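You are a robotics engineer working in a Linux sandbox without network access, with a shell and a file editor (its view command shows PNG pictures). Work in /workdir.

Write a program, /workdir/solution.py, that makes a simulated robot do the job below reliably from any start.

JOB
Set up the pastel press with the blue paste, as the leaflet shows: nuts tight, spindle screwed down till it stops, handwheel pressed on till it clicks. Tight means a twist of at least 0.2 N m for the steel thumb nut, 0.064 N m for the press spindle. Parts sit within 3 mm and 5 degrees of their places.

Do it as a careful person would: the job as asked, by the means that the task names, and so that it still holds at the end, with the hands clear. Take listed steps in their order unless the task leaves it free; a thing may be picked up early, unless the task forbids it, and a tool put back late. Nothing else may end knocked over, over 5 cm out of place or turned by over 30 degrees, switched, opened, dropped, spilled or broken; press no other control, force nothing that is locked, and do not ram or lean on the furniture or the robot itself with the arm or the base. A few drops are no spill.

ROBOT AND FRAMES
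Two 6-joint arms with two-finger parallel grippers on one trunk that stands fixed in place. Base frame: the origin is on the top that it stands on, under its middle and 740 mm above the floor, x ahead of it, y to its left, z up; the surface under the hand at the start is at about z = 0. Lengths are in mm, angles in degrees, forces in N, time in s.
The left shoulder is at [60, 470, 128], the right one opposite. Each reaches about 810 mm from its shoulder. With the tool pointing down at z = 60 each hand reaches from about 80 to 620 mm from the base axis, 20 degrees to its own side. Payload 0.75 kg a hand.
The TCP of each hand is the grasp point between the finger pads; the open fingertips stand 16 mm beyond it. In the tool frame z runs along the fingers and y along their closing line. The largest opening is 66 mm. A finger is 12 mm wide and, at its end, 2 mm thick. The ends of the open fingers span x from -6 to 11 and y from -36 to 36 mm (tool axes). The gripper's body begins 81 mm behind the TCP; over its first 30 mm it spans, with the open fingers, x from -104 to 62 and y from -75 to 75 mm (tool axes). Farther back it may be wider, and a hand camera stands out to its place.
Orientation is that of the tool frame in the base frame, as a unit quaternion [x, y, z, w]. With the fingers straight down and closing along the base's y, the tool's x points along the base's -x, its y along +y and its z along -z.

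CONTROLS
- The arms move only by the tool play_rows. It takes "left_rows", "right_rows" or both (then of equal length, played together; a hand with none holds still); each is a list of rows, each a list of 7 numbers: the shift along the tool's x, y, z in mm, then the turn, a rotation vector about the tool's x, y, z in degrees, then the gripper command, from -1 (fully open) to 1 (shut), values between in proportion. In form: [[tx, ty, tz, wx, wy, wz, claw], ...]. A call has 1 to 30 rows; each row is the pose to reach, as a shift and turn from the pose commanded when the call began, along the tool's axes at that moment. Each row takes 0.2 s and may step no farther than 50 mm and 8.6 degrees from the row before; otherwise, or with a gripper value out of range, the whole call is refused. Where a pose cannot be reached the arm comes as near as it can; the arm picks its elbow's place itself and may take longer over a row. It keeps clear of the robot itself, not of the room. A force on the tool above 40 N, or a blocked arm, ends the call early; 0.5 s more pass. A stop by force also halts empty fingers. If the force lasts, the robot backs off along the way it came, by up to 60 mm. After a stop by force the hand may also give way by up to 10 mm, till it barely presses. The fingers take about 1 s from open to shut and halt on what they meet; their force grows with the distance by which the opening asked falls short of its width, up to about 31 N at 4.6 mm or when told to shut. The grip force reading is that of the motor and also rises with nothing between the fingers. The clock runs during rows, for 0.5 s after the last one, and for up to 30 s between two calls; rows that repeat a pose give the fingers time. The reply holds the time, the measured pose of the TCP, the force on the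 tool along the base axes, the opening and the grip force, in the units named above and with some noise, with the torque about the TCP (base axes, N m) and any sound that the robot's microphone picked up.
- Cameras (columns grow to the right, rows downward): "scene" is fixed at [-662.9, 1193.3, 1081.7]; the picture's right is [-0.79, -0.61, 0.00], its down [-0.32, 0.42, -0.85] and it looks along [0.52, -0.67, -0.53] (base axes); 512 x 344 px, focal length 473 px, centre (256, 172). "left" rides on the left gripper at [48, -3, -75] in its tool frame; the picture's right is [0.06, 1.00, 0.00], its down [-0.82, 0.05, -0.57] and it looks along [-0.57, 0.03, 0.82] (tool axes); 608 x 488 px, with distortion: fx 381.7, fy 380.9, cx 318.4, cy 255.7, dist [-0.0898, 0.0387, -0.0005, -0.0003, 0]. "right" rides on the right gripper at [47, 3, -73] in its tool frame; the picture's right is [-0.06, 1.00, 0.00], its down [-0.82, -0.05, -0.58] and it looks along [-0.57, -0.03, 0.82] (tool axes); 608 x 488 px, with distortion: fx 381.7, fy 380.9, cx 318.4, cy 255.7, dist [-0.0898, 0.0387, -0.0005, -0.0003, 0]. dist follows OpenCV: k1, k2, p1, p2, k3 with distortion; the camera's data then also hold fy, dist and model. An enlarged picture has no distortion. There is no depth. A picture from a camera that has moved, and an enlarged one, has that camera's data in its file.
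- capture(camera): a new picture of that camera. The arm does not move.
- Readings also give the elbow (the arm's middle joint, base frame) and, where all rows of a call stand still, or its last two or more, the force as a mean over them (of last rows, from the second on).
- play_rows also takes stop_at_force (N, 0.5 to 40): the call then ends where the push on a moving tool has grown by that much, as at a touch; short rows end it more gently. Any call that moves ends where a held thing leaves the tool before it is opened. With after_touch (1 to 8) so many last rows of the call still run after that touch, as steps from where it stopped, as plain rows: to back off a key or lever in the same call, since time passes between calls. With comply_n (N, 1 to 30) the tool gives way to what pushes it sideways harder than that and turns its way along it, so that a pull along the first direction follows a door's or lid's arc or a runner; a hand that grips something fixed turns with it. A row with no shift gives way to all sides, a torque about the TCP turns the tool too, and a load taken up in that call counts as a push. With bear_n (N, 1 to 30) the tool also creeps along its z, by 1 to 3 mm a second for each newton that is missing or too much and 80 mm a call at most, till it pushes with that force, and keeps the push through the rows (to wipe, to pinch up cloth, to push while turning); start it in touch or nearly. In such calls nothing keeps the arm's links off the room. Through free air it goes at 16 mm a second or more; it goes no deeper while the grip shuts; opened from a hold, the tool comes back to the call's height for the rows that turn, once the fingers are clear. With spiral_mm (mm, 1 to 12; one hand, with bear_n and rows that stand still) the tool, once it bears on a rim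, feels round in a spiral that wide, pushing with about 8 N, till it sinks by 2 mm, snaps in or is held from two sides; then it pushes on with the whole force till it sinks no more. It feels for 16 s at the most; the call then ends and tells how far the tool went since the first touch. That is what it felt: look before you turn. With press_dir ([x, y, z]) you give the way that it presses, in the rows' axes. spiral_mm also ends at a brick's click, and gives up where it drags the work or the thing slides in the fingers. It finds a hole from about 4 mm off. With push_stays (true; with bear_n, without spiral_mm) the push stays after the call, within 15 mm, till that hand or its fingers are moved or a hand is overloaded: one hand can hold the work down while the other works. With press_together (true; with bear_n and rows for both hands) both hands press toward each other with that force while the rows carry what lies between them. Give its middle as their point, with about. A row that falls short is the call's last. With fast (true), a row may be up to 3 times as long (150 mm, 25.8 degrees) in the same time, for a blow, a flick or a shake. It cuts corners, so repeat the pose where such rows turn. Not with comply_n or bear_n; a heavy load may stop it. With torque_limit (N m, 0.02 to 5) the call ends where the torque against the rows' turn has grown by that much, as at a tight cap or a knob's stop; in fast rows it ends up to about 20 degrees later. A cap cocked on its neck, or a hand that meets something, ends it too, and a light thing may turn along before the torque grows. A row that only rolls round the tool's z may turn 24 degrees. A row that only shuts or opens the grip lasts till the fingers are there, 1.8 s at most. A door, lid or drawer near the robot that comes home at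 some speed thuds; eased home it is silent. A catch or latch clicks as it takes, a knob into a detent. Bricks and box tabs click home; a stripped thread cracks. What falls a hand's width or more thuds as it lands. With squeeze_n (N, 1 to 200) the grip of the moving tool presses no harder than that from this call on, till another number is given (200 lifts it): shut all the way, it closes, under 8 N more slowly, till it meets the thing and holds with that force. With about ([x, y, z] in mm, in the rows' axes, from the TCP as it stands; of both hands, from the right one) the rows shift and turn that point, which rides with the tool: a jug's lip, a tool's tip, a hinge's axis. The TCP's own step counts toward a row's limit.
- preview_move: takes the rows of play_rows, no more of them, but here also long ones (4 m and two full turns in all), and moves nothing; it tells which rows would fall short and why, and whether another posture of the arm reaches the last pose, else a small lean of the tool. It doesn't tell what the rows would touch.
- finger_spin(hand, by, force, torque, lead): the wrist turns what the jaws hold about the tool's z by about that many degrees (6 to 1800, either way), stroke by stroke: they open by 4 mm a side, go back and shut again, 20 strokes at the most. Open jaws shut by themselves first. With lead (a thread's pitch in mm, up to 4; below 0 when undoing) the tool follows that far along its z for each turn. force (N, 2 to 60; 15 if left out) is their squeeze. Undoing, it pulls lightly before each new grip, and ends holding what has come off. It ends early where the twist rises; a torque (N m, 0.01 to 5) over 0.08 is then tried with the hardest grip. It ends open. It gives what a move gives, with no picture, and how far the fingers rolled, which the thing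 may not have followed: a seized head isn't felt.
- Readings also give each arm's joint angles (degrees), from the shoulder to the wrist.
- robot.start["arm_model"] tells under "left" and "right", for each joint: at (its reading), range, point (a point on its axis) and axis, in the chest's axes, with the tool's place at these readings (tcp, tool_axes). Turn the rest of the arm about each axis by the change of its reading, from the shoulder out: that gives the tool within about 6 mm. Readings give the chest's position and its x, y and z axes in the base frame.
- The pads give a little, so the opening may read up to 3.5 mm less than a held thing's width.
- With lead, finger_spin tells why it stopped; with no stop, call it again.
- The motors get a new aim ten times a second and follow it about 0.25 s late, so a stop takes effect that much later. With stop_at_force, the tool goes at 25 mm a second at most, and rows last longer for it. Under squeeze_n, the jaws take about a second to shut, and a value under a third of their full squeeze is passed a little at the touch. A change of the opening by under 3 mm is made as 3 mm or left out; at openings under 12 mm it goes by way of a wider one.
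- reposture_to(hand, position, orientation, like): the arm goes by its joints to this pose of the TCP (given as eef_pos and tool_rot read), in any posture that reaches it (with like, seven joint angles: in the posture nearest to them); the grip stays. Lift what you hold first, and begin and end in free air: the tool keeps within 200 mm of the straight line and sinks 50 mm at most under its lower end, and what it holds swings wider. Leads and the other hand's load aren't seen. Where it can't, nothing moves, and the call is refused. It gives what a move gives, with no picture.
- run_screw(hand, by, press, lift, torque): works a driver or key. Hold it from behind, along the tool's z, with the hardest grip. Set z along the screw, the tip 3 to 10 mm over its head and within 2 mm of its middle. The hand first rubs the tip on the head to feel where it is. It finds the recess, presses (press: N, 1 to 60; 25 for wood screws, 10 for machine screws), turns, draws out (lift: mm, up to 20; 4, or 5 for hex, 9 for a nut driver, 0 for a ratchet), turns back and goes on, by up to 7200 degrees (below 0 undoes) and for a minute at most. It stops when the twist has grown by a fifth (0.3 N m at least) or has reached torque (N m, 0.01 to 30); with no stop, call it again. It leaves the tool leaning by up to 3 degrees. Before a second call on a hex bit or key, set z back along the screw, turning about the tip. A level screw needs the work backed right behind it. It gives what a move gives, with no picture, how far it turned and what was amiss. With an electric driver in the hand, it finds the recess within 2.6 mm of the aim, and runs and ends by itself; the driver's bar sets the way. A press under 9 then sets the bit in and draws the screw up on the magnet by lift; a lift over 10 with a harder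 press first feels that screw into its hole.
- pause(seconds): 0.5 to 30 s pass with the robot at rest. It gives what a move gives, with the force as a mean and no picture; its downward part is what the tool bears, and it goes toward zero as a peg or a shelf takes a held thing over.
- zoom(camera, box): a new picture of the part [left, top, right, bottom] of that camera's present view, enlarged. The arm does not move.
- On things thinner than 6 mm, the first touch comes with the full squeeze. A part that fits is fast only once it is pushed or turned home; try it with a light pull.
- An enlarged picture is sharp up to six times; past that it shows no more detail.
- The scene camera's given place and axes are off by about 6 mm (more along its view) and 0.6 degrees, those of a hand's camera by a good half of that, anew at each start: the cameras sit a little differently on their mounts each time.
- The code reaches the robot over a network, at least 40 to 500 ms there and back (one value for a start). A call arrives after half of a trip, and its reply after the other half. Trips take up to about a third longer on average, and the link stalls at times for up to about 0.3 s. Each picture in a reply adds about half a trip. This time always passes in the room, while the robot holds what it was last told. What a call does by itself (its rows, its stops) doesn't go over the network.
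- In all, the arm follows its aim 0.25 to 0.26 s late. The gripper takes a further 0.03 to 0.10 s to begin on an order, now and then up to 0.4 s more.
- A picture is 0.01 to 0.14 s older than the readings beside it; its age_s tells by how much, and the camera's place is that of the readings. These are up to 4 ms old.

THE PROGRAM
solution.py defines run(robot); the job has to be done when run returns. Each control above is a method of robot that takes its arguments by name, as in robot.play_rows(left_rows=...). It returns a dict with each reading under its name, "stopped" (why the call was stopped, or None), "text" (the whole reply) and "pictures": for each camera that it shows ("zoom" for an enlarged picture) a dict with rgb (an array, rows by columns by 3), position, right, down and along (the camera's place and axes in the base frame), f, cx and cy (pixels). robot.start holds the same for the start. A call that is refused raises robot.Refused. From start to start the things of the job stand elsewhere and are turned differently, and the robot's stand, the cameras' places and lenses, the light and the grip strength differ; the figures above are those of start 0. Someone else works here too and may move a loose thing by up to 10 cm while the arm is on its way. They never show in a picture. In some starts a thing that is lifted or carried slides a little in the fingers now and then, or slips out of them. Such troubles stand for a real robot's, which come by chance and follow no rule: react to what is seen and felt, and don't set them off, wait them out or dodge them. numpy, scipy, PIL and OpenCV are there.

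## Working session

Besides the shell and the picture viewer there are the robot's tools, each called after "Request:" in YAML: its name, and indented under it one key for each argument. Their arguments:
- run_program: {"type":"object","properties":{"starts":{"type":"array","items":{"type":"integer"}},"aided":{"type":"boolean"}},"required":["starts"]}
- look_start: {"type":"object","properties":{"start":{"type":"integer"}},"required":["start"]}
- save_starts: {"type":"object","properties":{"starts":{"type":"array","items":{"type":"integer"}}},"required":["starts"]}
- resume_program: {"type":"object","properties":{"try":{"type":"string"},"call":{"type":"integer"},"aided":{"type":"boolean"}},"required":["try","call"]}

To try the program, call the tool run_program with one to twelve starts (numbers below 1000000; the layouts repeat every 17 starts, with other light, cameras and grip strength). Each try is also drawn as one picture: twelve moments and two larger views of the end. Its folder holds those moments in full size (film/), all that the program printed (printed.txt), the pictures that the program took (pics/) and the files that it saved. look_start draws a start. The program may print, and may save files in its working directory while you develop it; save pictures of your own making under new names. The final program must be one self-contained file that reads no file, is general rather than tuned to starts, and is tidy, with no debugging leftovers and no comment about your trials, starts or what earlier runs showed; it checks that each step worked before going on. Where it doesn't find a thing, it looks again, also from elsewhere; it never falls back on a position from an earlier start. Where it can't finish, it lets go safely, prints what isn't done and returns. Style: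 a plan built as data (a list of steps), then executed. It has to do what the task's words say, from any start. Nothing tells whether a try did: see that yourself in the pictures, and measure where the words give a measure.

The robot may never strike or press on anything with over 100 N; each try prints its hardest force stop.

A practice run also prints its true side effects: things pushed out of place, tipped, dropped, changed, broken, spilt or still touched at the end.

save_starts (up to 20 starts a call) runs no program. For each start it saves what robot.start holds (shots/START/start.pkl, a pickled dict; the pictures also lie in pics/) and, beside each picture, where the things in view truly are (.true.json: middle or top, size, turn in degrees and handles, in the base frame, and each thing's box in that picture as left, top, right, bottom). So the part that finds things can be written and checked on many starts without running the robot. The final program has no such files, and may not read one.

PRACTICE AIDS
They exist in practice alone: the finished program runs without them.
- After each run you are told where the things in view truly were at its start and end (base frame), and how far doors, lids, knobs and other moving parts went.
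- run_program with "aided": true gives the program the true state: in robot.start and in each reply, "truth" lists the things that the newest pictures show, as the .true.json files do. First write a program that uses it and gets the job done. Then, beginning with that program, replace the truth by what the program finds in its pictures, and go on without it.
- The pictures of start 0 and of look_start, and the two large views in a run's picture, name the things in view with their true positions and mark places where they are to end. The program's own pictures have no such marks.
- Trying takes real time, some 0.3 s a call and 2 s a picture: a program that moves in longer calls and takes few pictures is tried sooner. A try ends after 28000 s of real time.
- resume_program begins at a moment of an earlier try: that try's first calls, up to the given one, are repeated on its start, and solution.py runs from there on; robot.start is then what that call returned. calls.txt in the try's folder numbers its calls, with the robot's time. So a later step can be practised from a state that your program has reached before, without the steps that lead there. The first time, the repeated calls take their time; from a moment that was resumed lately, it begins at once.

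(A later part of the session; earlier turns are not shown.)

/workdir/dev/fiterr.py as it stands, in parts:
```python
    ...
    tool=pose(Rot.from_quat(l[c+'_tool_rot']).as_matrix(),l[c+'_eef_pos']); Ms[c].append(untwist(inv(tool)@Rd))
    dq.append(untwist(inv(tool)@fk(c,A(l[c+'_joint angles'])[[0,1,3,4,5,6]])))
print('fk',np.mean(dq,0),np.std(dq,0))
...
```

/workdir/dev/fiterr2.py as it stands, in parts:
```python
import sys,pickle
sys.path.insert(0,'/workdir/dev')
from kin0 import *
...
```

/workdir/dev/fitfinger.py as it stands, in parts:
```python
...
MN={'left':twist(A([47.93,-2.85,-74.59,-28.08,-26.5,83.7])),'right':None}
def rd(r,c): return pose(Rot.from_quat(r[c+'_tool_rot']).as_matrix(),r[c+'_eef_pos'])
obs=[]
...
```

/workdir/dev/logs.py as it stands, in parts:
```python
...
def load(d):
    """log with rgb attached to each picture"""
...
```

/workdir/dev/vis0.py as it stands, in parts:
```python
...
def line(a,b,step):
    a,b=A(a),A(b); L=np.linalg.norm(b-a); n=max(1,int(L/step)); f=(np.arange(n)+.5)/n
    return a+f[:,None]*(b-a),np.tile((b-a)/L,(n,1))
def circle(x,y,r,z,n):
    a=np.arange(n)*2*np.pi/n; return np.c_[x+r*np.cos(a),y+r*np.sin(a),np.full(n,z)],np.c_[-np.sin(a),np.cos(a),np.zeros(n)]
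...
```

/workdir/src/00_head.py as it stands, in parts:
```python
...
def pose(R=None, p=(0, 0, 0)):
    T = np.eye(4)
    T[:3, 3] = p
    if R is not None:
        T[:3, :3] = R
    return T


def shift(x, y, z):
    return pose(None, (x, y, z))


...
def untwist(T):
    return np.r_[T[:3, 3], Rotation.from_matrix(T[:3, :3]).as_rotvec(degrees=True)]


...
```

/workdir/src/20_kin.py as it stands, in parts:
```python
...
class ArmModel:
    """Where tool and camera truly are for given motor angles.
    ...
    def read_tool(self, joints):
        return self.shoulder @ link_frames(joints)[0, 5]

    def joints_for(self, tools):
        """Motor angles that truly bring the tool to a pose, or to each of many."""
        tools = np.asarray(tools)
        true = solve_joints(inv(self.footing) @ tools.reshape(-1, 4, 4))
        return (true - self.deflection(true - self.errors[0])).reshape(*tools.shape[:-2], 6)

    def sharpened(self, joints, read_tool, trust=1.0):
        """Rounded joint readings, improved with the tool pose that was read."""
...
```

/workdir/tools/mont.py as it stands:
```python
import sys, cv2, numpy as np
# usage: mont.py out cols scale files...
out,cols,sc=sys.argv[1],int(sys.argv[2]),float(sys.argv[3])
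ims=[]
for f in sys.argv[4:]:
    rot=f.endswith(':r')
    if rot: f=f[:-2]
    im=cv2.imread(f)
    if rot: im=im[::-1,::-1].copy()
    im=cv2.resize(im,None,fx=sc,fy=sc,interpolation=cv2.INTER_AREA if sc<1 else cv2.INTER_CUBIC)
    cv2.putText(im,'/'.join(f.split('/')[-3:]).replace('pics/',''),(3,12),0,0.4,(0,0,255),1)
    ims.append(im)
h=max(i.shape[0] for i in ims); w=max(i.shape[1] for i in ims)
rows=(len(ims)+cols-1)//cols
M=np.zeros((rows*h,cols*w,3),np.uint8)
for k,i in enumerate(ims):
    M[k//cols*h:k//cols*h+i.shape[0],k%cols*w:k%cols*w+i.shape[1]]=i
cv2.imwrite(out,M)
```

View /workdir/start0/pics/000_scene.png

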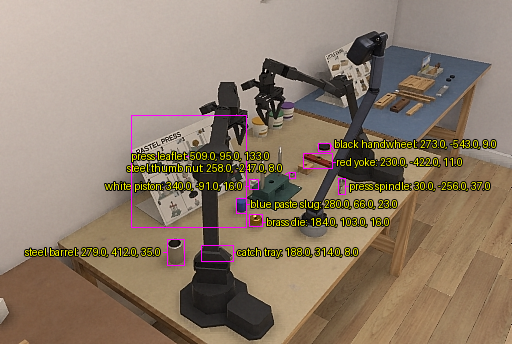

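```bash
cd /workdir && python3 -c "
import json,glob,pickle,numpy as np
for s in range(17):
    T={}
    for f in sorted(glob.glob(f'shots/{s}/pics/*.true.json')):
        d=json.load(open(f))
        L=d if isinstance(d,list) else d.get('things',d)
        for t in L:
            T[(t['name'],tuple(t['centre']))]=t
    print(s,[(k[0].split()[-1][:5],k[1][:2],t['yaw']) for k,t in sorted(T.items()) if 'tub' not in k[0]])
" ; ls shots/0 shots/0/pics; ls runs/002_start0/pics runs/003_start0/pics
```

```text
0 [('handw', (273.0, -543.0), -156.0), ('slug', (280.0, 66.0), 157.0), ('die', (184.0, 103.0), -112.0), ('tray', (188.0, 314.0), 79.0), ('leafl', (509.0, 95.0), -96.0), ('spind', (30.0, -256.0), 87.0), ('yoke', (230.0, -422.0), -2.0), ('barre', (279.0, 412.0), 102.0), ('nut', (258.0, -247.0), -92.0), ('pisto', (340.0, -91.0), 156.0)]
1 [('handw', (415.0, -184.0), -95.0), ('slug', (261.0, 198.0), 21.0), ('die', (349.0, 76.0), 42.0), ('tray', (369.0, 274.0), -6.0), ('leafl', (611.0, 231.0), -92.0), ('spind', (414.0, -99.0), -129.0), ('yoke', (166.0, -222.0), 14.0), ('barre', (223.0, 390.0), 155.0), ('nut', (207.0, -383.0), -99.0), ('nut', (373.0, -314.0), 42.0), ('pisto', (125.0, 202.0), -70.0)]
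2 [('handw', (62.0, -180.0), 124.0), ('slug', (452.0, -136.0), -88.0), ('die', (466.0, 108.0), -26.0), ('tray', (360.0, 322.0), -30.0), ('leafl', (627.0, 181.0), -86.0), ('spind', (329.0, -241.0), 157.0), ('yoke', (246.0, -367.0), 146.0), ('barre', (227.0, 0.0), -22.0), ('nut', (276.0, -233.0), -107.0), ('nut', (482.0, -278.0), -170.0), ('pisto', (361.0, 123.0), 162.0)]
3 [('slug', (409.0, 13.0), 131.0), ('die', (189.0, 129.0), 46.0), ('tray', (137.0, 252.0), -53.0), ('leafl', (604.0, 204.0), -93.0), ('spind', (240.0, -235.0), 68.0), ('yoke', (546.0, -236.0), 61.0), ('barre', (287.0, 160.0), -122.0), ('nut', (351.0, -339.0), 120.0), ('nut', (422.0, -103.0), 39.0), ('pisto', (403.0, 175.0), 123.0)]
4 [('handw', (159.0, -124.0), 85.0), ('slug', (379.0, 173.0), 139.0), ('die', (236.0, 337.0), -177.0), ('tray', (240.0, 166.0), -18.0), ('leafl', (589.0, 295.0), -94.0), ('spind', (261.0, -235.0), 139.0), ('yoke', (9.0, -234.0), 54.0), ('barre', (141.0, 143.0), -33.0), ('nut', (310.0, -423.0), -100.0), ('nut', (407.0, -87.0), -55.0), ('pisto', (399.0, 51.0), -165.0)]
5 [('handw', (175.0, -155.0), -149.0), ('slug', (442.0, 194.0), -13.0), ('die', (205.0, 285.0), -6.0), ('tray', (210.0, 386.0), -67.0), ('leafl', (606.0, 293.0), -92.0), ('spind', (212.0, -230.0), -154.0), ('yoke', (337.0, -279.0), -146.0), ('barre', (468.0, -41.0), 96.0), ('nut', (425.0, 86.0), -160.0), ('nut', (484.0, -101.0), -179.0), ('pisto', (336.0, 170.0), -69.0)]
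6 [('handw', (198.0, -183.0), -29.0), ('slug', (149.0, 347.0), -160.0), ('die', (407.0, 306.0), 55.0), ('tray', (286.0, 315.0), -91.0), ('spind', (201.0, -259.0), -146.0), ('yoke', (405.0, -270.0), 133.0), ('barre', (472.0, 95.0), -131.0), ('nut', (119.0, -58.0), 126.0), ('nut', (200.0, -10.0), 153.0), ('pisto', (145.0, 149.0), -119.0)]
7 [('handw', (287.0, -312.0), 64.0), ('slug', (199.0, 174.0), 64.0), ('die', (404.0, -70.0), -30.0), ('tray', (202.0, -9.0), -105.0), ('leafl', (540.0, 202.0), -86.0), ('spind', (357.0, -326.0), -11.0), ('yoke', (300.0, -455.0), -164.0), ('barre', (315.0, 85.0), 138.0), ('nut', (38.0, -322.0), -171.0), ('nut', (107.0, -182.0), 165.0), ('pisto', (372.0, 248.0), 111.0)]
8 [('handw', (148.0, -278.0), 140.0), ('slug', (389.0, 122.0), -53.0), ('die', (294.0, 319.0), -7.0), ('tray', (293.0, 441.0), -170.0), ('leafl', (527.0, 405.0), -98.0), ('spind', (127.0, -190.0), -4.0), ('yoke', (-10.0, -187.0), 91.0), ('barre', (247.0, 193.0), 99.0), ('nut', (81.0, -111.0), -49.0), ('nut', (464.0, 1.0), -111.0), ('pisto', (324.0, 248.0), -158.0)]
9 [('handw', (399.0, -266.0), 161.0), ('slug', (495.0, -7.0), 101.0), ('die', (174.0, 279.0), 13.0), ('tray', (283.0, 227.0), -70.0), ('leafl', (552.0, 368.0), -105.0), ('spind', (101.0, -221.0), -98.0), ('yoke', (272.0, -490.0), -86.0), ('barre', (398.0, 30.0), 149.0), ('nut', (151.0, -340.0), 53.0), ('nut', (440.0, -48.0), -179.0), ('pisto', (219.0, 437.0), 18.0)]
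10 [('handw', (371.0, -169.0), 91.0), ('slug', (349.0, -10.0), 78.0), ('die', (278.0, 230.0), -3.0), ('tray', (90.0, 292.0), 175.0), ('leafl', (531.0, 222.0), -94.0), ('spind', (367.0, -74.0), -100.0), ('yoke', (433.0, -305.0), 31.0), ('barre', (290.0, 61.0), -2.0), ('nut', (96.0, -252.0), -68.0), ('nut', (104.0, -326.0), -23.0), ('pisto', (280.0, 132.0), -120.0)]
11 [('handw', (387.0, -126.0), -123.0), ('slug', (382.0, 214.0), 153.0), ('die', (485.0, 110.0), 21.0), ('tray', (143.0, 285.0), -104.0), ('leafl', (580.0, 380.0), -83.0), ('spind', (170.0, -35.0), 47.0), ('yoke', (308.0, -377.0), 35.0), ('barre', (484.0, -24.0), -55.0), ('nut', (207.0, -256.0), 15.0), ('nut', (249.0, -110.0), 171.0), ('pisto', (269.0, 198.0), 119.0)]
12 [('handw', (426.0, -287.0), -116.0), ('slug', (455.0, 323.0), 11.0), ('die', (397.0, 206.0), -100.0), ('tray', (227.0, 124.0), -6.0), ('leafl', (634.0, 391.0), -91.0), ('spind', (229.0, -111.0), 104.0), ('yoke', (499.0, -57.0), 107.0), ('barre', (93.0, 129.0), -90.0), ('nut', (175.0, -294.0), -26.0), ('nut', (408.0, -146.0), -14.0), ('pisto', (514.0, 113.0), -40.0)]
13 [('handw', (390.0, -326.0), 174.0), ('slug', (300.0, 116.0), 65.0), ('die', (312.0, 361.0), 77.0), ('tray', (87.0, 173.0), -36.0), ('leafl', (578.0, 279.0), -91.0), ('spind', (216.0, -185.0), 47.0), ('yoke', (28.0, -296.0), -43.0), ('barre', (428.0, 262.0), -155.0), ('nut', (154.0, -117.0), -93.0), ('nut', (329.0, -182.0), 18.0), ('pisto', (195.0, 220.0), 4.0)]
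14 [('handw', (433.0, -421.0), -143.0), ('slug', (421.0, 167.0), -92.0), ('die', (183.0, 30.0), 151.0), ('tray', (293.0, 88.0), 80.0), ('leafl', (596.0, 322.0), -89.0), ('yoke', (546.0, -136.0), 115.0), ('barre', (402.0, 318.0), -8.0), ('nut', (587.0, -328.0), 39.0), ('pisto', (288.0, 233.0), -126.0)]
15 [('handw', (389.0, -233.0), -45.0), ('slug', (248.0, 372.0), 174.0), ('die', (37.0, 135.0), -142.0), ('tray', (231.0, 272.0), -133.0), ('leafl', (513.0, 405.0), -85.0), ('spind', (488.0, -285.0), 105.0), ('yoke', (290.0, -278.0), 74.0), ('barre', (384.0, -100.0), -129.0), ('nut', (105.0, -346.0), 80.0), ('nut', (147.0, 118.0), 71.0), ('pisto', (277.0, 167.0), 177.0)]
16 [('handw', (93.0, -335.0), -125.0), ('slug', (286.0, 271.0), -12.0), ('die', (196.0, 389.0), 56.0), ('tray', (110.0, 149.0), 108.0), ('leafl', (529.0, 359.0), -90.0), ('spind', (496.0, -132.0), 174.0), ('yoke', (110.0, -117.0), -1.0), ('barre', (481.0, -12.0), -40.0), ('nut', (310.0, -193.0), -117.0), ('nut', (479.0, -179.0), -75.0), ('pisto', (390.0, 334.0), 162.0)]
shots/0:
pics
start.pkl

shots/0/pics:
000_left.json
000_left.png
000_left.true.json
000_right.json
000_right.png
000_right.true.json
000_scene.json
000_scene.png
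000_scene.true.json
runs/002_start0/pics:
000_left.json
000_left.png
000_right.json
000_right.png
000_scene.json
000_scene.png
001_zoom.json
001_zoom.png
002_zoom.json
002_zoom.png
003_zoom.json
003_zoom.png
004_zoom.json
004_zoom.png
005_zoom.json
005_zoom.png
006_zoom.json
006_zoom.png

runs/003_start0/pics:
000_left.json
000_left.png
000_right.json
000_right.png
000_scene.json
000_scene.png
058_right.json
058_right.png
```

```bash
cd /workdir && ls runs/004_start0/pics/*.png runs/005_start0/pics/*.png | tr '\n' ' '; rm -f tmp/a.png; python3 tools/mont.py tmp/a.png 6 0.5 $(ls runs/005_start0/pics/*zoom.png)
```

```text
runs/004_start0/pics/000_left.png runs/004_start0/pics/000_right.png runs/004_start0/pics/000_scene.png runs/004_start0/pics/003_left.png runs/004_start0/pics/006_left.png runs/004_start0/pics/008_left.png runs/004_start0/pics/011_left.png runs/004_start0/pics/013_left.png runs/004_start0/pics/017_right.png runs/004_start0/pics/020_right.png runs/004_start0/pics/024_right.png runs/004_start0/pics/026_right.png runs/004_start0/pics/029_right.png runs/004_start0/pics/032_right.png runs/005_start0/pics/000_left.png runs/005_start0/pics/000_right.png runs/005_start0/pics/000_scene.png runs/005_start0/pics/001_zoom.png runs/005_start0/pics/002_zoom.png runs/005_start0/pics/003_zoom.png runs/005_start0/pics/004_zoom.png runs/005_start0/pics/008_zoom.png runs/005_start0/pics/010_zoom.png runs/005_start0/pics/013_zoom.png runs/005_start0/pics/015_zoom.png runs/005_start0/pics/018_zoom.png runs/005_start0/pics/019_zoom.png runs/005_start0/pics/023_zoom.png runs/005_start0/pics/025_zoom.png runs/005_start0/pics/029_zoom.png runs/005_start0/pics/032_zoom.png runs/005_start0/pics/034_zoom.png runs/005_start0/pics/038_zoom.png 
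```

View /workdir/tmp/a.png

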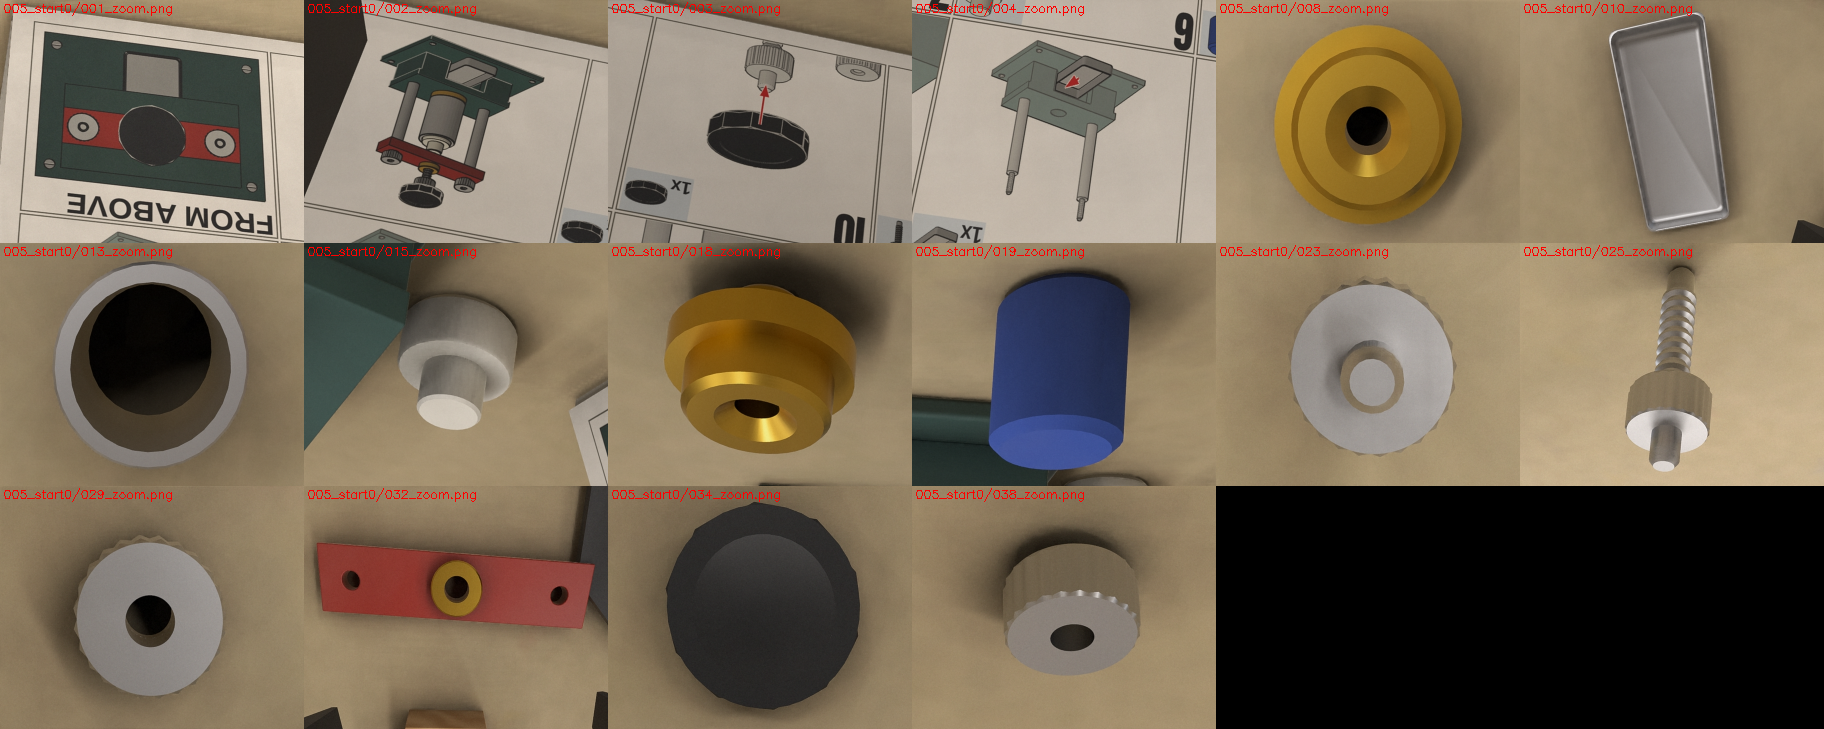

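```bash
cd /workdir && cat > tools/build.sh <<'EOF'
#!/bin/sh
cd /workdir && cat src/*.py | python3 -c "import sys; print(sys.stdin.read().rstrip())" > dev/prog.py && python3 -c "import sys; sys.path.insert(0,'/workdir/dev'); import prog"
EOF
chmod +x tools/build.sh && tools/build.sh
cat > dev/rec.py <<'EOF'
import pickle
class Rec:
    """robot stand-in that logs every call"""
    def __init__(s,robot):
        s.robot=robot; s.log=[]; s.start=robot.start; s.Refused=robot.Refused; s.keep('start',{},robot.start); s.n=0; s.truth=robot.start.get('truth')
    def keep(s,name,kw,r):
        d={k:v for k,v in r.items() if k!='pictures'}
        d['pictures']={c:{a:b for a,b in p.items() if a!='rgb'} for c,p in r.get('pictures',{}).items()}
        s.log.append((name,kw,d))
    def __getattr__(s,name):
        if name.startswith('__'): raise AttributeError(name)
        def f(**kw):
            s.n+=1
            r=getattr(s.robot,name)(**kw); s.keep(name,kw,r)
            if 'truth' in r: s.truth=r['truth']
            return r
        return f
    def save(s): pickle.dump(s.log,open('log.pkl','wb'))
EOF
cat > solution.py <<'EOF'
import sys; sys.path.insert(0,'/workdir/dev')
from prog import *
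from rec import Rec
import pickle
np.set_printoptions(precision=2,suppress=True,linewidth=200)
def run(robot):
    r=Rec(robot); side='right'; m=ArmModel(side,np.eye(4)); data=[]
    def read(rep):
        T=pose(Rotation.from_quat(rep[side+'_tool_rot']).as_matrix(),rep[side+'_eef_pos'])
        return m.sharpened(np.delete(np.array(rep[side+'_joint angles'],float),2),T),T
    st={}
    def repo(q):
        T=m.read_tool(q)
        rep=r.reposture_to(hand=side,position=T[:3,3].tolist(),orientation=Rotation.from_matrix(T[:3,:3]).as_quat().tolist(),like=np.insert(q,2,0).tolist())
        st['T']=T; st['q']=q
        print('repo',rep['clock'],q-read(rep)[0]); return rep
    def go(q,n=1,hold=2,tag='',**kw):
        rows=[[*untwist(inv(st['T'])@m.read_tool(st['q']+(q-st['q'])*k/n)),1.0] for k in range(1,n+1)]
        rows+=rows[-1:]*hold
        rep=r.play_rows(right_rows=np.array(rows).tolist(),**kw); st['T']=m.read_tool(q); st['q']=q
        qq,T=read(rep)
        data.append((tag,q,qq,rep.get(side+'_mean force'),rep[side+'_force'],rep[side+'_wrist_torque'],rep['clock'],rep['stopped']))
        return rep
    D=pose(np.diag([-1.,1,-1]))
    q0=m.joints_for(shift(330,-200,280)@D)
    print(repo(q0)['text'])
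    print(repo(q0)['text'][:100])
    print(repo(q0+0.3)['text'][:100])
    # per joint staircases
    for q0 in (q0,m.joints_for(shift(540,-330,150)@D)):
        repo(q0)
        for s in [0.5,1,1.5,2,2.1,2.2,2.3,2.4,2.5,2.3,2.1,1.9,1.7,1.5,1,.5,0,-.5,-1,-1.5,-2,-2.05,-2.1,-2.15,-2.2,-2.25,-2.3,-2.3,-2.3,-1.5,-1,0,1,2]:
            go(q0+s,tag='st')
    # press on the table
    for z in (100,60,40,30,25,20,15,10,5,0,-5,-10,-5,0,5,10,15,20,25,30,35,40,60):
        rep=go(m.joints_for(shift(450,-300,z)@D),n=6 if z in(100,60) else 2,tag='push')
        print(z,rep[side+'_eef_pos'],rep.get(side+'_mean force'),rep[side+'_wrist_torque'],data[-1][1]-data[-1][2],rep['stopped'])
    pickle.dump(data,open('data.pkl','wb')); r.save()
EOF
```

```text
(no output)
```

Request:
run_program:
  starts: [0]
  aided: true

```text
start 0: the program ran to its end; ended at 145 s after 96 calls; force stops 1, the hardest at 47 N; side effects: none; picture: runs/009_start0/film.png
truly, at the start (base frame, mm): catch tray middle [188.0, 314.0, 8.0], turned 79.0 degrees; brass die middle [184.0, 103.0, 16.0], turned -112.0 degrees; steel barrel middle [279.0, 412.0, 35.0], turned 102.0 degrees; blue paste slug middle [280.0, 66.0, 23.0], turned 157.0 degrees; white piston middle [340.0, -91.0, 16.0], turned 156.0 degrees; red yoke middle [230.0, -422.0, 11.0], turned -2.0 degrees; steel thumb nut middle [258.0, -247.0, 8.0], turned -92.0 degrees; press spindle middle [30.0, -256.0, 37.0], turned 87.0 degrees; black handwheel middle [273.0, -543.0, 9.0], turned -156.0 degrees; press leaflet middle [509.0, 95.0, 133.0], turned -96.0 degrees
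truly, at the end (base frame, mm): catch tray middle [188.0, 314.0, 8.0], turned 79.0 degrees; brass die middle [184.0, 103.0, 16.0], turned -112.0 degrees; steel barrel middle [279.0, 412.0, 35.0], turned 102.0 degrees; blue paste slug middle [280.0, 66.0, 23.0], turned 157.0 degrees; white piston middle [340.0, -91.0, 16.0], turned 156.0 degrees; red yoke middle [230.0, -422.0, 11.0], turned -2.0 degrees; steel thumb nut middle [258.0, -247.0, 8.0], turned -92.0 degrees; steel thumb nut middle [456.0, -320.0, 8.0], turned 113.0 degrees; press spindle middle [30.0, -256.0, 37.0], turned 87.0 degrees; black handwheel middle [273.0, -543.0, 9.0], turned -156.0 degrees; yellow paste tub middle [600.0, -480.0, 40.0], turned -81.0 degrees; green paste tub middle [588.0, -595.0, 40.0], turned -95.0 degrees; press leaflet middle [509.0, 95.0, 133.0], turned -96.0 degrees; purple paste tub middle [600.0, -710.0, 40.0], turned -109.0 degrees
 -0.11, 1.99] [-0.03, 0.14, -0.02] [ 0.16 -0.14  0.24 -0.25 -0.47  0.05] None
40 [449.7, -300.5, 40.1] [0.88, 0.5, 1.92] [-0.08, 0.13, 0.01] [ 0.15 -0.14  0.24 -0.24 -0.49 -0.01] None
30 [449.7, -300.5, 29.6] [0.91, 0.22, 2.93] [-0.04, 0.1, 0.05] [ 0.13 -0.13  0.14 -0.2  -0.33  0.03] None
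25 [449.2, -299.2, 25.3] [1.14, 0.99, 2.82] [-0.02, 0.15, 0.0] [-0.02 -0.04  0.14 -0.3  -0.36  0.03] None
20 [449.1, -299.2, 20.0] [0.69, 0.47, 1.81] [-0.04, 0.13, 0.01] [-0.03 -0.09  0.18 -0.3  -0.42  0.03] None
15 [449.3, -299.3, 14.7] [1.22, 1.04, 3.56] [-0.08, 0.14, -0.03] [-0.02 -0.2   0.26 -0.25 -0.44  0.03] None
10 [449.3, -299.3, 14.6] [-3.11, -0.93, 18.87] [-0.1, 0.21, -0.01] [-0.01  0.37  0.44 -0.29 -1.11  0.04] None
5 [449.2, -299.3, 14.5] [-8.84, -3.88, 26.81] [-0.14, 0.33, -0.01] [-0.02  1.1   0.31 -0.28 -1.36  0.04] None
0 [449.1, -299.3, 14.4] [-13.73, -5.7, 36.09] [-0.17, 0.52, 0.05] [-0.02  1.69  0.43 -0.31 -1.95  0.04] None
-5 [449.4, -296.5, 15.1] None [0.05, -0.08, -0.03] [-0.36  2.32  0.67 -0.26 -2.43 -0.18] stopped in row 2 (right hand): the force on the tool passed its limit at 47 N (the readings are from after the stop); the commanded pose is now the measured one
-10 [451.3, -297.0, 14.7] [1.35, 0.96, 3.22] [-0.04, 0.2, -0.02] [-0.17  2.84  0.85 -0.31 -2.7  -0.19] None
-5 [450.0, -297.9, 14.8] [0.39, 0.47, 0.42] [0.01, -0.14, 0.02] [-0.14  2.31  0.62 -0.29 -2.31 -0.18] None
0 [447.8, -299.0, 14.8] [-0.48, -0.08, -1.44] [0.04, -0.15, -0.01] [-0.12  1.75  0.42 -0.32 -2.29 -0.16] None
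5 [446.1, -299.7, 15.5] [0.14, 0.22, -1.82] [0.05, -0.14, 0.0] [-0.14  1.26  0.24 -0.28 -2.19 -0.18] None
10 [444.3, -300.6, 16.6] [-0.61, -0.39, -3.43] [0.07, -0.13, -0.03] [-0.12  0.8   0.13 -0.28 -2.24 -0.18] None
15 [443.5, -300.7, 21.4] [-0.57, -0.3, -3.12] [0.09, -0.1, -0.01] [-0.14  0.87 -0.02 -0.29 -2.21 -0.19] None
20 [444.9, -300.3, 26.3] [0.17, -0.11, -3.14] [0.02, -0.1, -0.01] [-0.12  0.66  0.3  -0.28 -2.26 -0.18] None
25 [444.5, -300.2, 30.9] [-0.67, -0.09, -3.38] [0.05, -0.13, -0.03] [-0.16  0.56  0.37 -0.27 -2.39 -0.2 ] None
30 [445.1, -300.2, 37.0] [-0.47, -0.11, -2.97] [0.08, -0.11, 0.0] [-0.13  0.69  0.41 -0.26 -2.34 -0.19] None
35 [444.8, -300.4, 41.7] [-0.24, -0.28, -3.1] [0.07, -0.15, -0.01] [-0.12  0.67  0.39 -0.27 -2.41 -0.18] None
40 [445.6, -300.2, 47.1] [-0.31, -0.31, -2.68] [0.09, -0.12, -0.02] [-0.1   0.55  0.65 -0.27 -2.53 -0.18] None
60 [444.8, -300.6, 66.5] [-0.21, -0.15, -3.3] [0.09, -0.08, 0.02] [-0.09  0.53  0.53 -0.28 -2.48 -0.18] None
```

```bash
cd /workdir && head -40 runs/009_start0/printed.txt; python3 -c "
import pickle,numpy as np
np.set_printoptions(precision=2,suppress=True,linewidth=200)
D=pickle.load(open('runs/009_start0/data.pkl','rb'))
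for k,(tag,q,qq,mf,f,t,c,s) in enumerate(D[:68]):
    if k%34==0: q0=q-0.5; print(q0)
    print('%5.2f'%(q-q0)[0],qq-q0,q-qq,mf)
"
```

```text
repo 1.5 [-0.3  -2.37  0.49  0.03 -0.51 -0.4 ]
clock: 1.5
left_eef_pos: [254.8, 139.5, 324.4]
left_tool_rot: [0.001, 1.0, 0.004, -0.003]
left_force: [-0.7, 1.1, -1.4]
left_wrist_torque: [-0.09, -0.04, 0.02]
left_width: 66.1
left_finger_force: 0.1
left_joint angles: [59.5, 9.1, 0.0, 59.6, 0.1, 111.9, 59.4]
left_elbow: [113.9, 378.9, 415.0]
right_eef_pos: [332.5, -194.8, 266.6]
right_tool_rot: [0.001, 1.0, -0.015, -0.014]
right_force: [4.0, 4.6, 3.2]
right_wrist_torque: [-0.08, 0.13, -0.03]
right_width: 66.1
right_finger_force: 0.1
right_joint angles: [45.3, 7.8, 0.0, 72.8, 0.0, 101.8, 45.4]
right_elbow: [130.0, -398.8, 417.0]
chest position: [0.1, 0.1, 128.0]
chest axes: [[1.0, 0.0, 0.0], [0.0, 1.0, 0.0], [0.0, 0.0, 1.0]]
repo 2.6 [-0.24 -2.26  0.3   0.02 -0.42 -0.33]
clock: 2.6
left_eef_pos: [254.7, 139.5, 324.4]
left_tool_rot: [0.001, 1.0, 0.004, -0.003]
left_force
repo 3.6 [ 0.09 -1.82 -0.    0.1   0.11 -0.03]
clock: 3.6
left_eef_pos: [254.7, 139.5, 324.5]
left_tool_rot: [0.001, 1.0, 0.004, -0.003]
left_force
repo 4.7 [-0.21 -2.09 -0.31  0.03 -0.25 -0.31]
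repo 55.5 [-0.27 -0.19 -0.91  0.07 -0.41 -0.15]
100 [449.1, -301.3, 82.2] [5.83, 2.35, -0.39] [-0.02, 0.13, 0.0] [ 0.23 -2.52  0.18 -0.26 -0.19  0.18] None
60 [449.9, -300.5, 60.1] [1.33, -0.11, 1.99] [-0.03, 0.14, -0.02] [ 0.16 -0.14  0.24 -0.25 -0.47  0.05] None
40 [449.7, -300.5, 40.1] [0.88, 0.5, 1.92] [-0.08, 0.13, 0.01] [ 0.15 -0.14  0.24 -0.24 -0.49 -0.01] None
30 [449.7, -300.5, 29.6] [0.91, 0.22, 2.93] [-0.04, 0.1, 0.05] [ 0.13 -0.13  0.14 -0.2  -0.33  0.03] None
25 [449.2, -299.2, 25.3] [1.14, 0.99, 2.82] [-0.02, 0.15, 0.0] [-0.02 -0.04  0.14 -0.3  -0.36  0.03] None
20 [449.1, -299.2, 20.0] [0.69, 0.47, 1.81] [-0.04, 0.13, 0.01] [-0.03 -0.09  0.18 -0.3  -0.42  0.03] None
15 [449.3, -299.3, 14.7] [1.22, 1.04, 3.56] [-0.08, 0.14, -0.03] [-0.02 -0.2   0.26 -0.25 -0.44  0.03] None
10 [449.3, -299.3, 14.6] [-3.11, -0.93, 18.87] [-0.1, 0.21, -0.01] [-0.01  0.37  0.44 -0.29 -1.11  0.04] None
[ 45.     5.42  73.3    0.   101.28  45.  ]
 0.50 [0.37 2.06 0.3  0.37 0.41 0.58] [ 0.13 -1.56  0.2   0.13  0.09 -0.08] [2.52, 2.02, 1.34]
 1.00 [0.79 2.03 0.99 0.98 0.63 0.72] [ 0.21 -1.03  0.01  0.02  0.37  0.28] [2.55, 2.74, 2.12]
 1.50 [1.24 2.05 1.15 1.48 1.49 1.35] [ 0.26 -0.55  0.35  0.02  0.01  0.15] [1.62, 1.08, 1.43]
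 2.00 [1.78 2.07 2.13 2.09 1.65 1.86] [ 0.22 -0.07 -0.13 -0.09  0.35  0.14] [0.8, 0.57, 1.58]
 2.10 [1.85 2.38 2.17 2.06 1.89 2.05] [ 0.25 -0.28 -0.07  0.04  0.21  0.05] [-0.92, -1.46, -0.41]
 2.20 [2.02 2.39 2.39 2.05 1.9  2.12] [ 0.18 -0.19 -0.19  0.15  0.3   0.08] [1.07, 0.75, 2.4]
 2.30 [2.18 2.42 2.5  2.04 1.9  2.3 ] [ 0.12 -0.12 -0.2   0.26  0.4  -0.  ] [1.17, 0.74, 1.88]
 2.40 [2.18 2.48 2.56 2.41 2.18 2.23] [ 0.22 -0.08 -0.16 -0.01  0.22  0.17] [-0.3, -0.42, 0.75]
 2.50 [2.33 2.56 2.89 2.41 2.2  2.45] [ 0.17 -0.06 -0.39  0.09  0.3   0.05] [-0.06, -0.46, 0.7]
 2.30 [2.32 2.56 2.87 2.4  2.2  2.45] [-0.02 -0.26 -0.57 -0.1   0.1  -0.15] [-2.8, -3.19, -2.48]
 2.10 [2.3  2.57 2.81 2.16 2.02 2.41] [-0.2  -0.47 -0.71 -0.06  0.08 -0.31] [-1.66, -1.3, -0.93]
 1.90 [2.12 2.57 2.59 1.97 2.04 2.21] [-0.22 -0.67 -0.69 -0.07 -0.14 -0.31] [-2.95, -2.35, -2.62]
 1.70 [1.88 2.57 2.45 1.56 1.94 1.8 ] [-0.18 -0.87 -0.75  0.14 -0.24 -0.1 ] [-2.08, -1.89, -2.02]
 1.50 [1.47 2.56 2.38 1.62 1.39 1.45] [ 0.03 -1.06 -0.88 -0.12  0.11  0.05] [-0.46, -0.08, -0.83]
 1.00 [0.99 2.53 1.58 1.13 1.32 0.82] [ 0.01 -1.53 -0.58 -0.13 -0.32  0.18] [-1.58, -1.12, -2.57]
 0.50 [0.66 2.46 1.51 0.52 0.61 0.46] [-0.16 -1.96 -1.01 -0.02 -0.11  0.04] [0.76, 0.98, -1.55]
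 0.00 [ 0.21  2.07  0.84 -0.03  0.26  0.2 ] [-0.21 -2.07 -0.84  0.03 -0.26 -0.2 ] [-0.32, 0.43, -1.96]
-0.50 [-0.42  1.66  0.23 -0.54 -0.17 -0.56] [-0.08 -2.16 -0.73  0.04 -0.33  0.06] [-0.01, 0.18, -2.12]
-1.00 [-0.91  1.1  -0.02 -1.   -0.66 -1.1 ] [-0.09 -2.1  -0.98  0.   -0.34  0.1 ] [0.17, 0.37, -1.75]
-1.50 [-1.42  0.76 -1.1  -1.34 -1.01 -1.69] [-0.08 -2.26 -0.4  -0.16 -0.49  0.19] [-0.07, -0.25, -2.64]
-2.00 [-1.94  0.05 -1.3  -1.72 -1.69 -1.81] [-0.06 -2.05 -0.7  -0.28 -0.31 -0.19] [0.02, 0.81, -1.83]
-2.05 [-2.07 -0.01 -1.61 -1.87 -1.69 -1.99] [ 0.02 -2.04 -0.44 -0.18 -0.36 -0.06] [-0.16, -0.1, -2.25]
-2.10 [-2.05 -0.09 -1.68 -2.12 -1.87 -1.95] [-0.05 -2.01 -0.42  0.02 -0.23 -0.15] [2.04, 2.07, 0.64]
-2.15 [-2.08 -0.15 -1.69 -2.05 -1.9  -2.06] [-0.07 -2.   -0.46 -0.1  -0.25 -0.09] [2.04, 2.24, 1.06]
-2.20 [-2.1  -0.2  -1.71 -2.13 -1.9  -2.08] [-0.1  -2.   -0.49 -0.07 -0.3  -0.12] [-0.25, 0.3, -2.45]
-2.25 [-2.14 -0.34 -1.76 -2.26 -2.21 -2.16] [-0.11 -1.91 -0.49  0.01 -0.04 -0.09] [3.18, 3.2, 1.97]
-2.30 [-2.19 -0.41 -1.72 -2.21 -2.27 -2.18] [-0.11 -1.89 -0.58 -0.09 -0.03 -0.12] [1.64, 1.97, 0.43]
-2.30 [-2.2  -0.43 -1.78 -2.25 -2.26 -2.19] [-0.1  -1.87 -0.52 -0.05 -0.04 -0.11] [1.78, 1.7, -0.41]
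-2.30 [-2.21 -0.5  -1.77 -2.26 -2.27 -2.2 ] [-0.09 -1.8  -0.53 -0.04 -0.03 -0.1 ] [1.65, 1.82, 0.11]
-1.50 [-1.79 -0.51 -1.23 -1.42 -1.93 -1.55] [ 0.29 -0.99 -0.27 -0.08  0.43  0.05] [2.9, 2.18, 2.12]
-1.00 [-1.29 -0.5  -0.54 -1.   -1.63 -1.39] [ 0.29 -0.5  -0.46  0.    0.63  0.39] [2.04, 1.66, 2.08]
 0.00 [-0.19 -0.31  0.7  -0.35 -0.61 -0.06] [ 0.19  0.31 -0.7   0.35  0.61  0.06] [0.34, 0.43, 1.74]
 1.00 [0.62 0.95 1.2  0.83 0.62 0.52] [ 0.38  0.05 -0.2   0.17  0.38  0.48] [0.34, 0.4, 1.84]
 2.00 [1.68 1.71 2.51 1.71 1.5  1.72] [ 0.32  0.29 -0.51  0.29  0.5   0.28] [0.64, 0.47, 1.78]
[16.26 29.64 62.2   0.   88.17 16.26]
 0.50 [0.31 0.74 0.71 0.3  0.36 0.05] [ 0.19 -0.24 -0.21  0.2   0.14  0.45] [-1.64, -0.44, 0.42]
 1.00 [0.83 1.47 0.73 0.78 1.05 0.66] [ 0.17 -0.47  0.27  0.22 -0.05  0.34] [-0.66, -0.59, 0.65]
 1.50 [1.28 2.04 0.99 1.24 1.53 1.08] [ 0.22 -0.54  0.51  0.26 -0.03  0.42] [0.6, 0.24, 1.41]
 2.00 [1.84 2.34 1.66 1.81 1.91 1.59] [ 0.16 -0.34  0.34  0.19  0.09  0.41] [0.92, 0.66, 1.28]
 2.10 [1.89 2.39 1.84 2.18 1.95 2.08] [ 0.21 -0.29  0.26 -0.08  0.15  0.02] [0.28, 0.24, 1.25]
 2.20 [2.11 2.58 2.03 2.12 2.22 2.34] [ 0.09 -0.38  0.17  0.08 -0.02 -0.14] [-1.87, -0.91, 0.22]
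 2.30 [2.27 2.78 2.27 2.13 2.36 2.47] [ 0.03 -0.48  0.03  0.17 -0.06 -0.17] [-1.47, -0.85, 0.19]
 2.40 [2.26 2.84 2.32 2.19 2.35 2.46] [ 0.14 -0.44  0.08  0.21  0.05 -0.06] [1.75, 0.26, 1.91]
 2.50 [2.32 3.12 2.37 2.52 2.73 2.53] [ 0.18 -0.62  0.13 -0.02 -0.23 -0.03] [-3.03, -1.22, -0.27]
 2.30 [2.33 3.13 2.38 2.4  2.7  2.54] [-0.03 -0.83 -0.08 -0.1  -0.4  -0.24] [-2.43, -0.56, 0.18]
 2.10 [2.18 3.14 2.31 2.38 2.73 2.37] [-0.08 -1.04 -0.21 -0.28 -0.63 -0.27] [-5.34, -1.57, -0.97]
 1.90 [2.02 3.15 2.12 2.11 2.31 2.24] [-0.12 -1.25 -0.22 -0.21 -0.41 -0.34] [-4.95, -1.35, -1.41]
 1.70 [1.81 3.15 2.01 1.79 2.29 1.57] [-0.11 -1.45 -0.31 -0.09 -0.59  0.13] [-3.59, -1.04, -1.21]
 1.50 [1.6  3.14 1.78 1.79 2.11 1.58] [-0.1  -1.64 -0.28 -0.29 -0.61 -0.08] [-2.01, -0.19, -0.84]
 1.00 [1.18 3.11 1.7  1.08 1.25 1.18] [-0.18 -2.11 -0.7  -0.08 -0.25 -0.18] [-0.64, -0.01, -1.33]
 0.50 [0.67 3.09 1.24 0.51 0.83 0.7 ] [-0.17 -2.59 -0.74 -0.01 -0.33 -0.2 ] [-0.45, 0.24, -1.8]
 0.00 [0.04 2.76 0.63 0.29 0.36 0.09] [-0.04 -2.76 -0.63 -0.29 -0.36 -0.09] [0.21, -0.05, -2.3]
-0.50 [-0.36  2.11  0.3  -0.31 -0.09 -0.35] [-0.14 -2.61 -0.8  -0.19 -0.41 -0.15] [-0.07, 0.49, -2.08]
-1.00 [-0.82  1.7  -0.49 -1.   -0.52 -0.77] [-0.18 -2.7  -0.51 -0.   -0.48 -0.23] [0.18, 0.34, -2.55]
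-1.50 [-1.23  1.36 -0.99 -1.45 -1.16 -1.16] [-0.27 -2.86 -0.51 -0.05 -0.34 -0.34] [0.56, 0.74, -2.29]
-2.00 [-1.73  0.62 -1.41 -1.87 -1.77 -1.66] [-0.27 -2.62 -0.59 -0.13 -0.23 -0.34] [2.19, 1.08, -1.44]
-2.05 [-1.77  0.58 -1.49 -1.89 -1.78 -1.73] [-0.28 -2.63 -0.56 -0.16 -0.27 -0.32] [0.07, 0.02, -2.45]
-2.10 [-1.95  0.52 -1.82 -1.97 -1.76 -1.92] [-0.15 -2.62 -0.28 -0.13 -0.34 -0.18] [2.08, 0.88, -1.07]
-2.15 [-1.94  0.44 -1.8  -2.01 -1.81 -1.97] [-0.21 -2.59 -0.35 -0.14 -0.34 -0.18] [4.44, 1.36, -0.43]
-2.20 [-2.02  0.38 -1.79 -2.07 -1.87 -2.06] [-0.18 -2.58 -0.41 -0.13 -0.33 -0.14] [5.12, 1.3, 0.43]
-2.25 [-2.11  0.35 -1.85 -2.08 -1.9  -2.15] [-0.14 -2.6  -0.4  -0.17 -0.35 -0.1 ] [3.09, 1.2, -0.59]
-2.30 [-2.13  0.28 -1.88 -2.18 -1.91 -2.11] [-0.17 -2.58 -0.42 -0.12 -0.39 -0.19] [0.58, 0.61, -1.75]
-2.30 [-2.14  0.24 -1.98 -2.16 -1.89 -2.17] [-0.16 -2.54 -0.32 -0.14 -0.41 -0.13] [0.86, 0.4, -1.57]
-2.30 [-2.12  0.18 -2.   -2.15 -1.93 -2.1 ] [-0.18 -2.48 -0.3  -0.15 -0.37 -0.2 ] [1.14, 0.35, -1.6]
-1.50 [-1.58  0.16 -1.99 -1.48 -1.46 -1.55] [ 0.08 -1.66  0.49 -0.02 -0.04  0.05] [2.48, 0.43, 0.49]
-1.00 [-1.04  0.19 -1.1  -1.17 -1.17 -1.03] [ 0.04 -1.19  0.1   0.17  0.17  0.03] [3.75, 0.77, 1.62]
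 0.00 [-0.01  0.47 -0.2  -0.11  0.12  0.08] [ 0.01 -0.47  0.2   0.11 -0.12 -0.08] [0.97, -0.14, 1.2]
 1.00 [0.92 1.14 0.99 0.89 0.73 0.97] [ 0.08 -0.14  0.01  0.11  0.27  0.03] [1.03, 0.42, 1.43]
 2.00 [1.93 2.29 1.9  1.92 1.71 2.05] [ 0.07 -0.29  0.1   0.08  0.29 -0.05] [0.86, 0.32, 1.19]
```

```bash
cd /workdir && python3 - <<'EOF'
s=open('solution.py').read()
i=s.index("    print(repo(q0)['text'])")
s=s[:i]+'''    def seq(qs,tag):
        rows=[[*untwist(inv(st['T'])@m.read_tool(q)),1.0] for q in qs]; q=qs[-1]
        rep=r.play_rows(right_rows=np.array(rows).tolist()); st['T']=m.read_tool(q); st['q']=q
        data.append((tag,q,read(rep)[0],rep.get(side+'_mean force'),rep[side+'_force'],rep[side+'_wrist_torque'],rep['clock'],rep['stopped']))
    q0=m.joints_for(shift(330,-150,260)@D)
    repo(q0-3); go(q0-1); go(q0)
    for k in range(40): go(q0+0.025*k,tag='fine')
    for k in range(8): go(q0+0.025*39,tag='hold')
    for k in range(4):
        rep=r.pause(seconds=2); data.append(('pause',st['q'],read(rep)[0],rep.get(side+'_mean force'),rep[side+'_force'],rep[side+'_wrist_torque'],rep['clock'],rep['stopped']))
    B=vec(1.3,3.5,2,1.5,1.7,1.5)
    for k in range(20):
        q=q0+0.025*k
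        seq([q-B]*3+[q-0.6,q-0.4,q-0.2,q,q],'again')
    for k in range(20):
        q=q0+0.025*k
        seq([q-B]*3+[q,q],'jump')
    H=vec(.25,1.1,.5,.25,.35,.25); C=vec(0,-1.2,-.1,0,0,0)
    for k in range(20):
        q=q0+0.025*k+C
        seq([q+(-1)**i*H*a for i,a in enumerate(np.linspace(3,0,16))]+[q],'dither')
    pickle.dump((q0,data),open('data.pkl','wb')); r.save()
'''
open('solution.py','w').write(s)
EOF
```

```text
(no output)
```

Request:
run_program:
  starts: [0]
  aided: true

```text
start 0: the program crashed; ended at 85 s after 56 calls; force stops 0; side effects: none; picture: runs/010_start0/film.png
truly, at the start (base frame, mm): catch tray middle [188.0, 314.0, 8.0], turned 79.0 degrees; brass die middle [184.0, 103.0, 16.0], turned -112.0 degrees; steel barrel middle [279.0, 412.0, 35.0], turned 102.0 degrees; blue paste slug middle [280.0, 66.0, 23.0], turned 157.0 degrees; white piston middle [340.0, -91.0, 16.0], turned 156.0 degrees; red yoke middle [230.0, -422.0, 11.0], turned -2.0 degrees; steel thumb nut middle [258.0, -247.0, 8.0], turned -92.0 degrees; press spindle middle [30.0, -256.0, 37.0], turned 87.0 degrees; black handwheel middle [273.0, -543.0, 9.0], turned -156.0 degrees; press leaflet middle [509.0, 95.0, 133.0], turned -96.0 degrees
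truly, at the end (base frame, mm): catch tray middle [188.0, 314.0, 8.0], turned 79.0 degrees; brass die middle [184.0, 103.0, 16.0], turned -112.0 degrees; steel barrel middle [279.0, 412.0, 35.0], turned 102.0 degrees; blue paste slug middle [280.0, 66.0, 23.0], turned 157.0 degrees; white piston middle [340.0, -91.0, 16.0], turned 156.0 degrees; red yoke middle [230.0, -422.0, 11.0], turned -2.0 degrees; steel thumb nut middle [258.0, -247.0, 8.0], turned -92.0 degrees; steel thumb nut middle [454.0, -313.0, 8.0], turned 108.0 degrees; press spindle middle [30.0, -256.0, 37.0], turned 87.0 degrees; black handwheel middle [273.0, -543.0, 9.0], turned -156.0 degrees; press leaflet middle [509.0, 95.0, 133.0], turned -96.0 degrees
repo 1.3 [-0.14 -2.43  0.44 -0.26 -0.67 -0.07]
Traceback (most recent call last):
  File "solution.py", line 39, in run
    seq([q-B]*3+[q-0.6,q-0.4,q-0.2,q,q],'again')
    ~~~^^^^^^^^^^^^^^^^^^^^^^^^^^^^^^^^^^^^^^^^^
  File "solution.py", line 28, in seq
    rep=r.play_rows(right_rows=np.array(rows).tolist()); st['T']=m.read_tool(q); st['q']=q
  File "/workdir/dev/rec.py", line 14, in f
    r=getattr(s.robot,name)(**kw); s.keep(name,kw,r)
Refused: row 1 steps farther than a row can; nothing moved
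```

```bash
cd /workdir && python3 -c "import matplotlib; print(matplotlib.__version__)"; cat > tools/plot.py <<'EOF'
import numpy as np, cv2
COL=[(200,60,0),(0,0,220),(0,150,0),(160,0,160),(0,140,200),(90,90,90)]
def panel(series,title='',w=900,h=170,lines=True):
    im=np.full((h,w,3),255,np.uint8)
    S=[(np.arange(len(s)),np.asarray(s,float)) if not isinstance(s,tuple) else (np.asarray(s[0],float),np.asarray(s[1],float)) for s in series]
    x0=min(s[0].min() for s in S); x1=max(s[0].max() for s in S); y0=min(np.nanmin(s[1]) for s in S); y1=max(np.nanmax(s[1]) for s in S)
    P=lambda x,y:(int(50+(x-x0)/(x1-x0+1e-9)*(w-60)),int(h-16-(y-y0)/(y1-y0+1e-9)*(h-28)))
    def ticks(a,b):
        st=10**np.floor(np.log10((b-a+1e-9)/4)); st*=next(m for m in (1,2,5,10,20) if (b-a)/(st*m)<8)
        return np.arange(np.ceil(a/st)*st,b+1e-9,st)
    for y in ticks(y0,y1): cv2.line(im,P(x0,y),P(x1,y),(225,225,225)); cv2.putText(im,'%.4g'%round(y,6),(2,P(x0,y)[1]+4),0,.35,(0,0,0))
    for x in ticks(x0,x1): cv2.line(im,P(x,y0),P(x,y1),(225,225,225)); cv2.putText(im,'%.4g'%round(x,6),(P(x,y0)[0]-8,h-3),0,.35,(0,0,0))
    for (xs,ys),c in zip(S,COL*9):
        pts=[P(x,y) for x,y in zip(xs,ys) if np.isfinite(y)]
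        if lines: cv2.polylines(im,[np.array(pts)],False,c,1,cv2.LINE_AA)
        for p in pts: cv2.circle(im,p,2,c,-1)
    cv2.putText(im,title,(60,12),0,.45,(0,0,0))
    return im
def save(panels,out='/workdir/tmp/a.png',cols=1):
    while len(panels)%cols: panels.append(np.full_like(panels[0],255))
    cv2.imwrite(out,np.vstack([np.hstack(panels[i:i+cols]) for i in range(0,len(panels),cols)]))
EOF
rm -f tmp/a.png; python3 -c "
import pickle,numpy as np,sys; sys.path.insert(0,'tools'); from plot import *
q0,D=pickle.load(open('runs/010_start0/data.pkl','rb')); D=D[2:]
C=np.array([d[1] for d in D])-q0; Q=np.array([d[2] for d in D])-q0
save([panel([C[:,j],Q[:,j]],'j%d'%j,w=700,h=220) for j in range(6)],cols=2)
"
```

```text
Traceback (most recent call last):
  File "<string>", line 1, in <module>
    import matplotlib; print(matplotlib.__version__)
    ^^^^^^^^^^^^^^^^^
ModuleNotFoundError: No module named 'matplotlib'
Traceback (most recent call last):
  File "<string>", line 3, in <module>
    q0,D=pickle.load(open('runs/010_start0/data.pkl','rb')); D=D[2:]
                     ~~~~^^^^^^^^^^^^^^^^^^^^^^^^^^^^^^^^^
FileNotFoundError: [Errno 2] No such file or directory: 'runs/010_start0/data.pkl'
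```

View /workdir/tmp/a.png

```text
The path /workdir/tmp/a.png does not exist. Please provide a valid path.
```

```bash
cd /workdir && sed -i 's/rep=r.play_rows(right_rows=np.array(rows).tolist()); st/rep=r.play_rows(right_rows=np.array(rows).tolist(),fast=tag=="dither"); st/; s/seq(\[q-B\]\*3+\[q-0.6/seq([q-B\/2]+[q-B]*3+[q-B\/2,q-0.6/; s/seq(\[q-B\]\*3+\[q,q\]/seq([q-B\/2]+[q-B]*3+[q-B\/2,q,q]/; s/np.linspace(3,0,16)/np.linspace(2.2,0,16)/' solution.py
```

```text
(no output)
```

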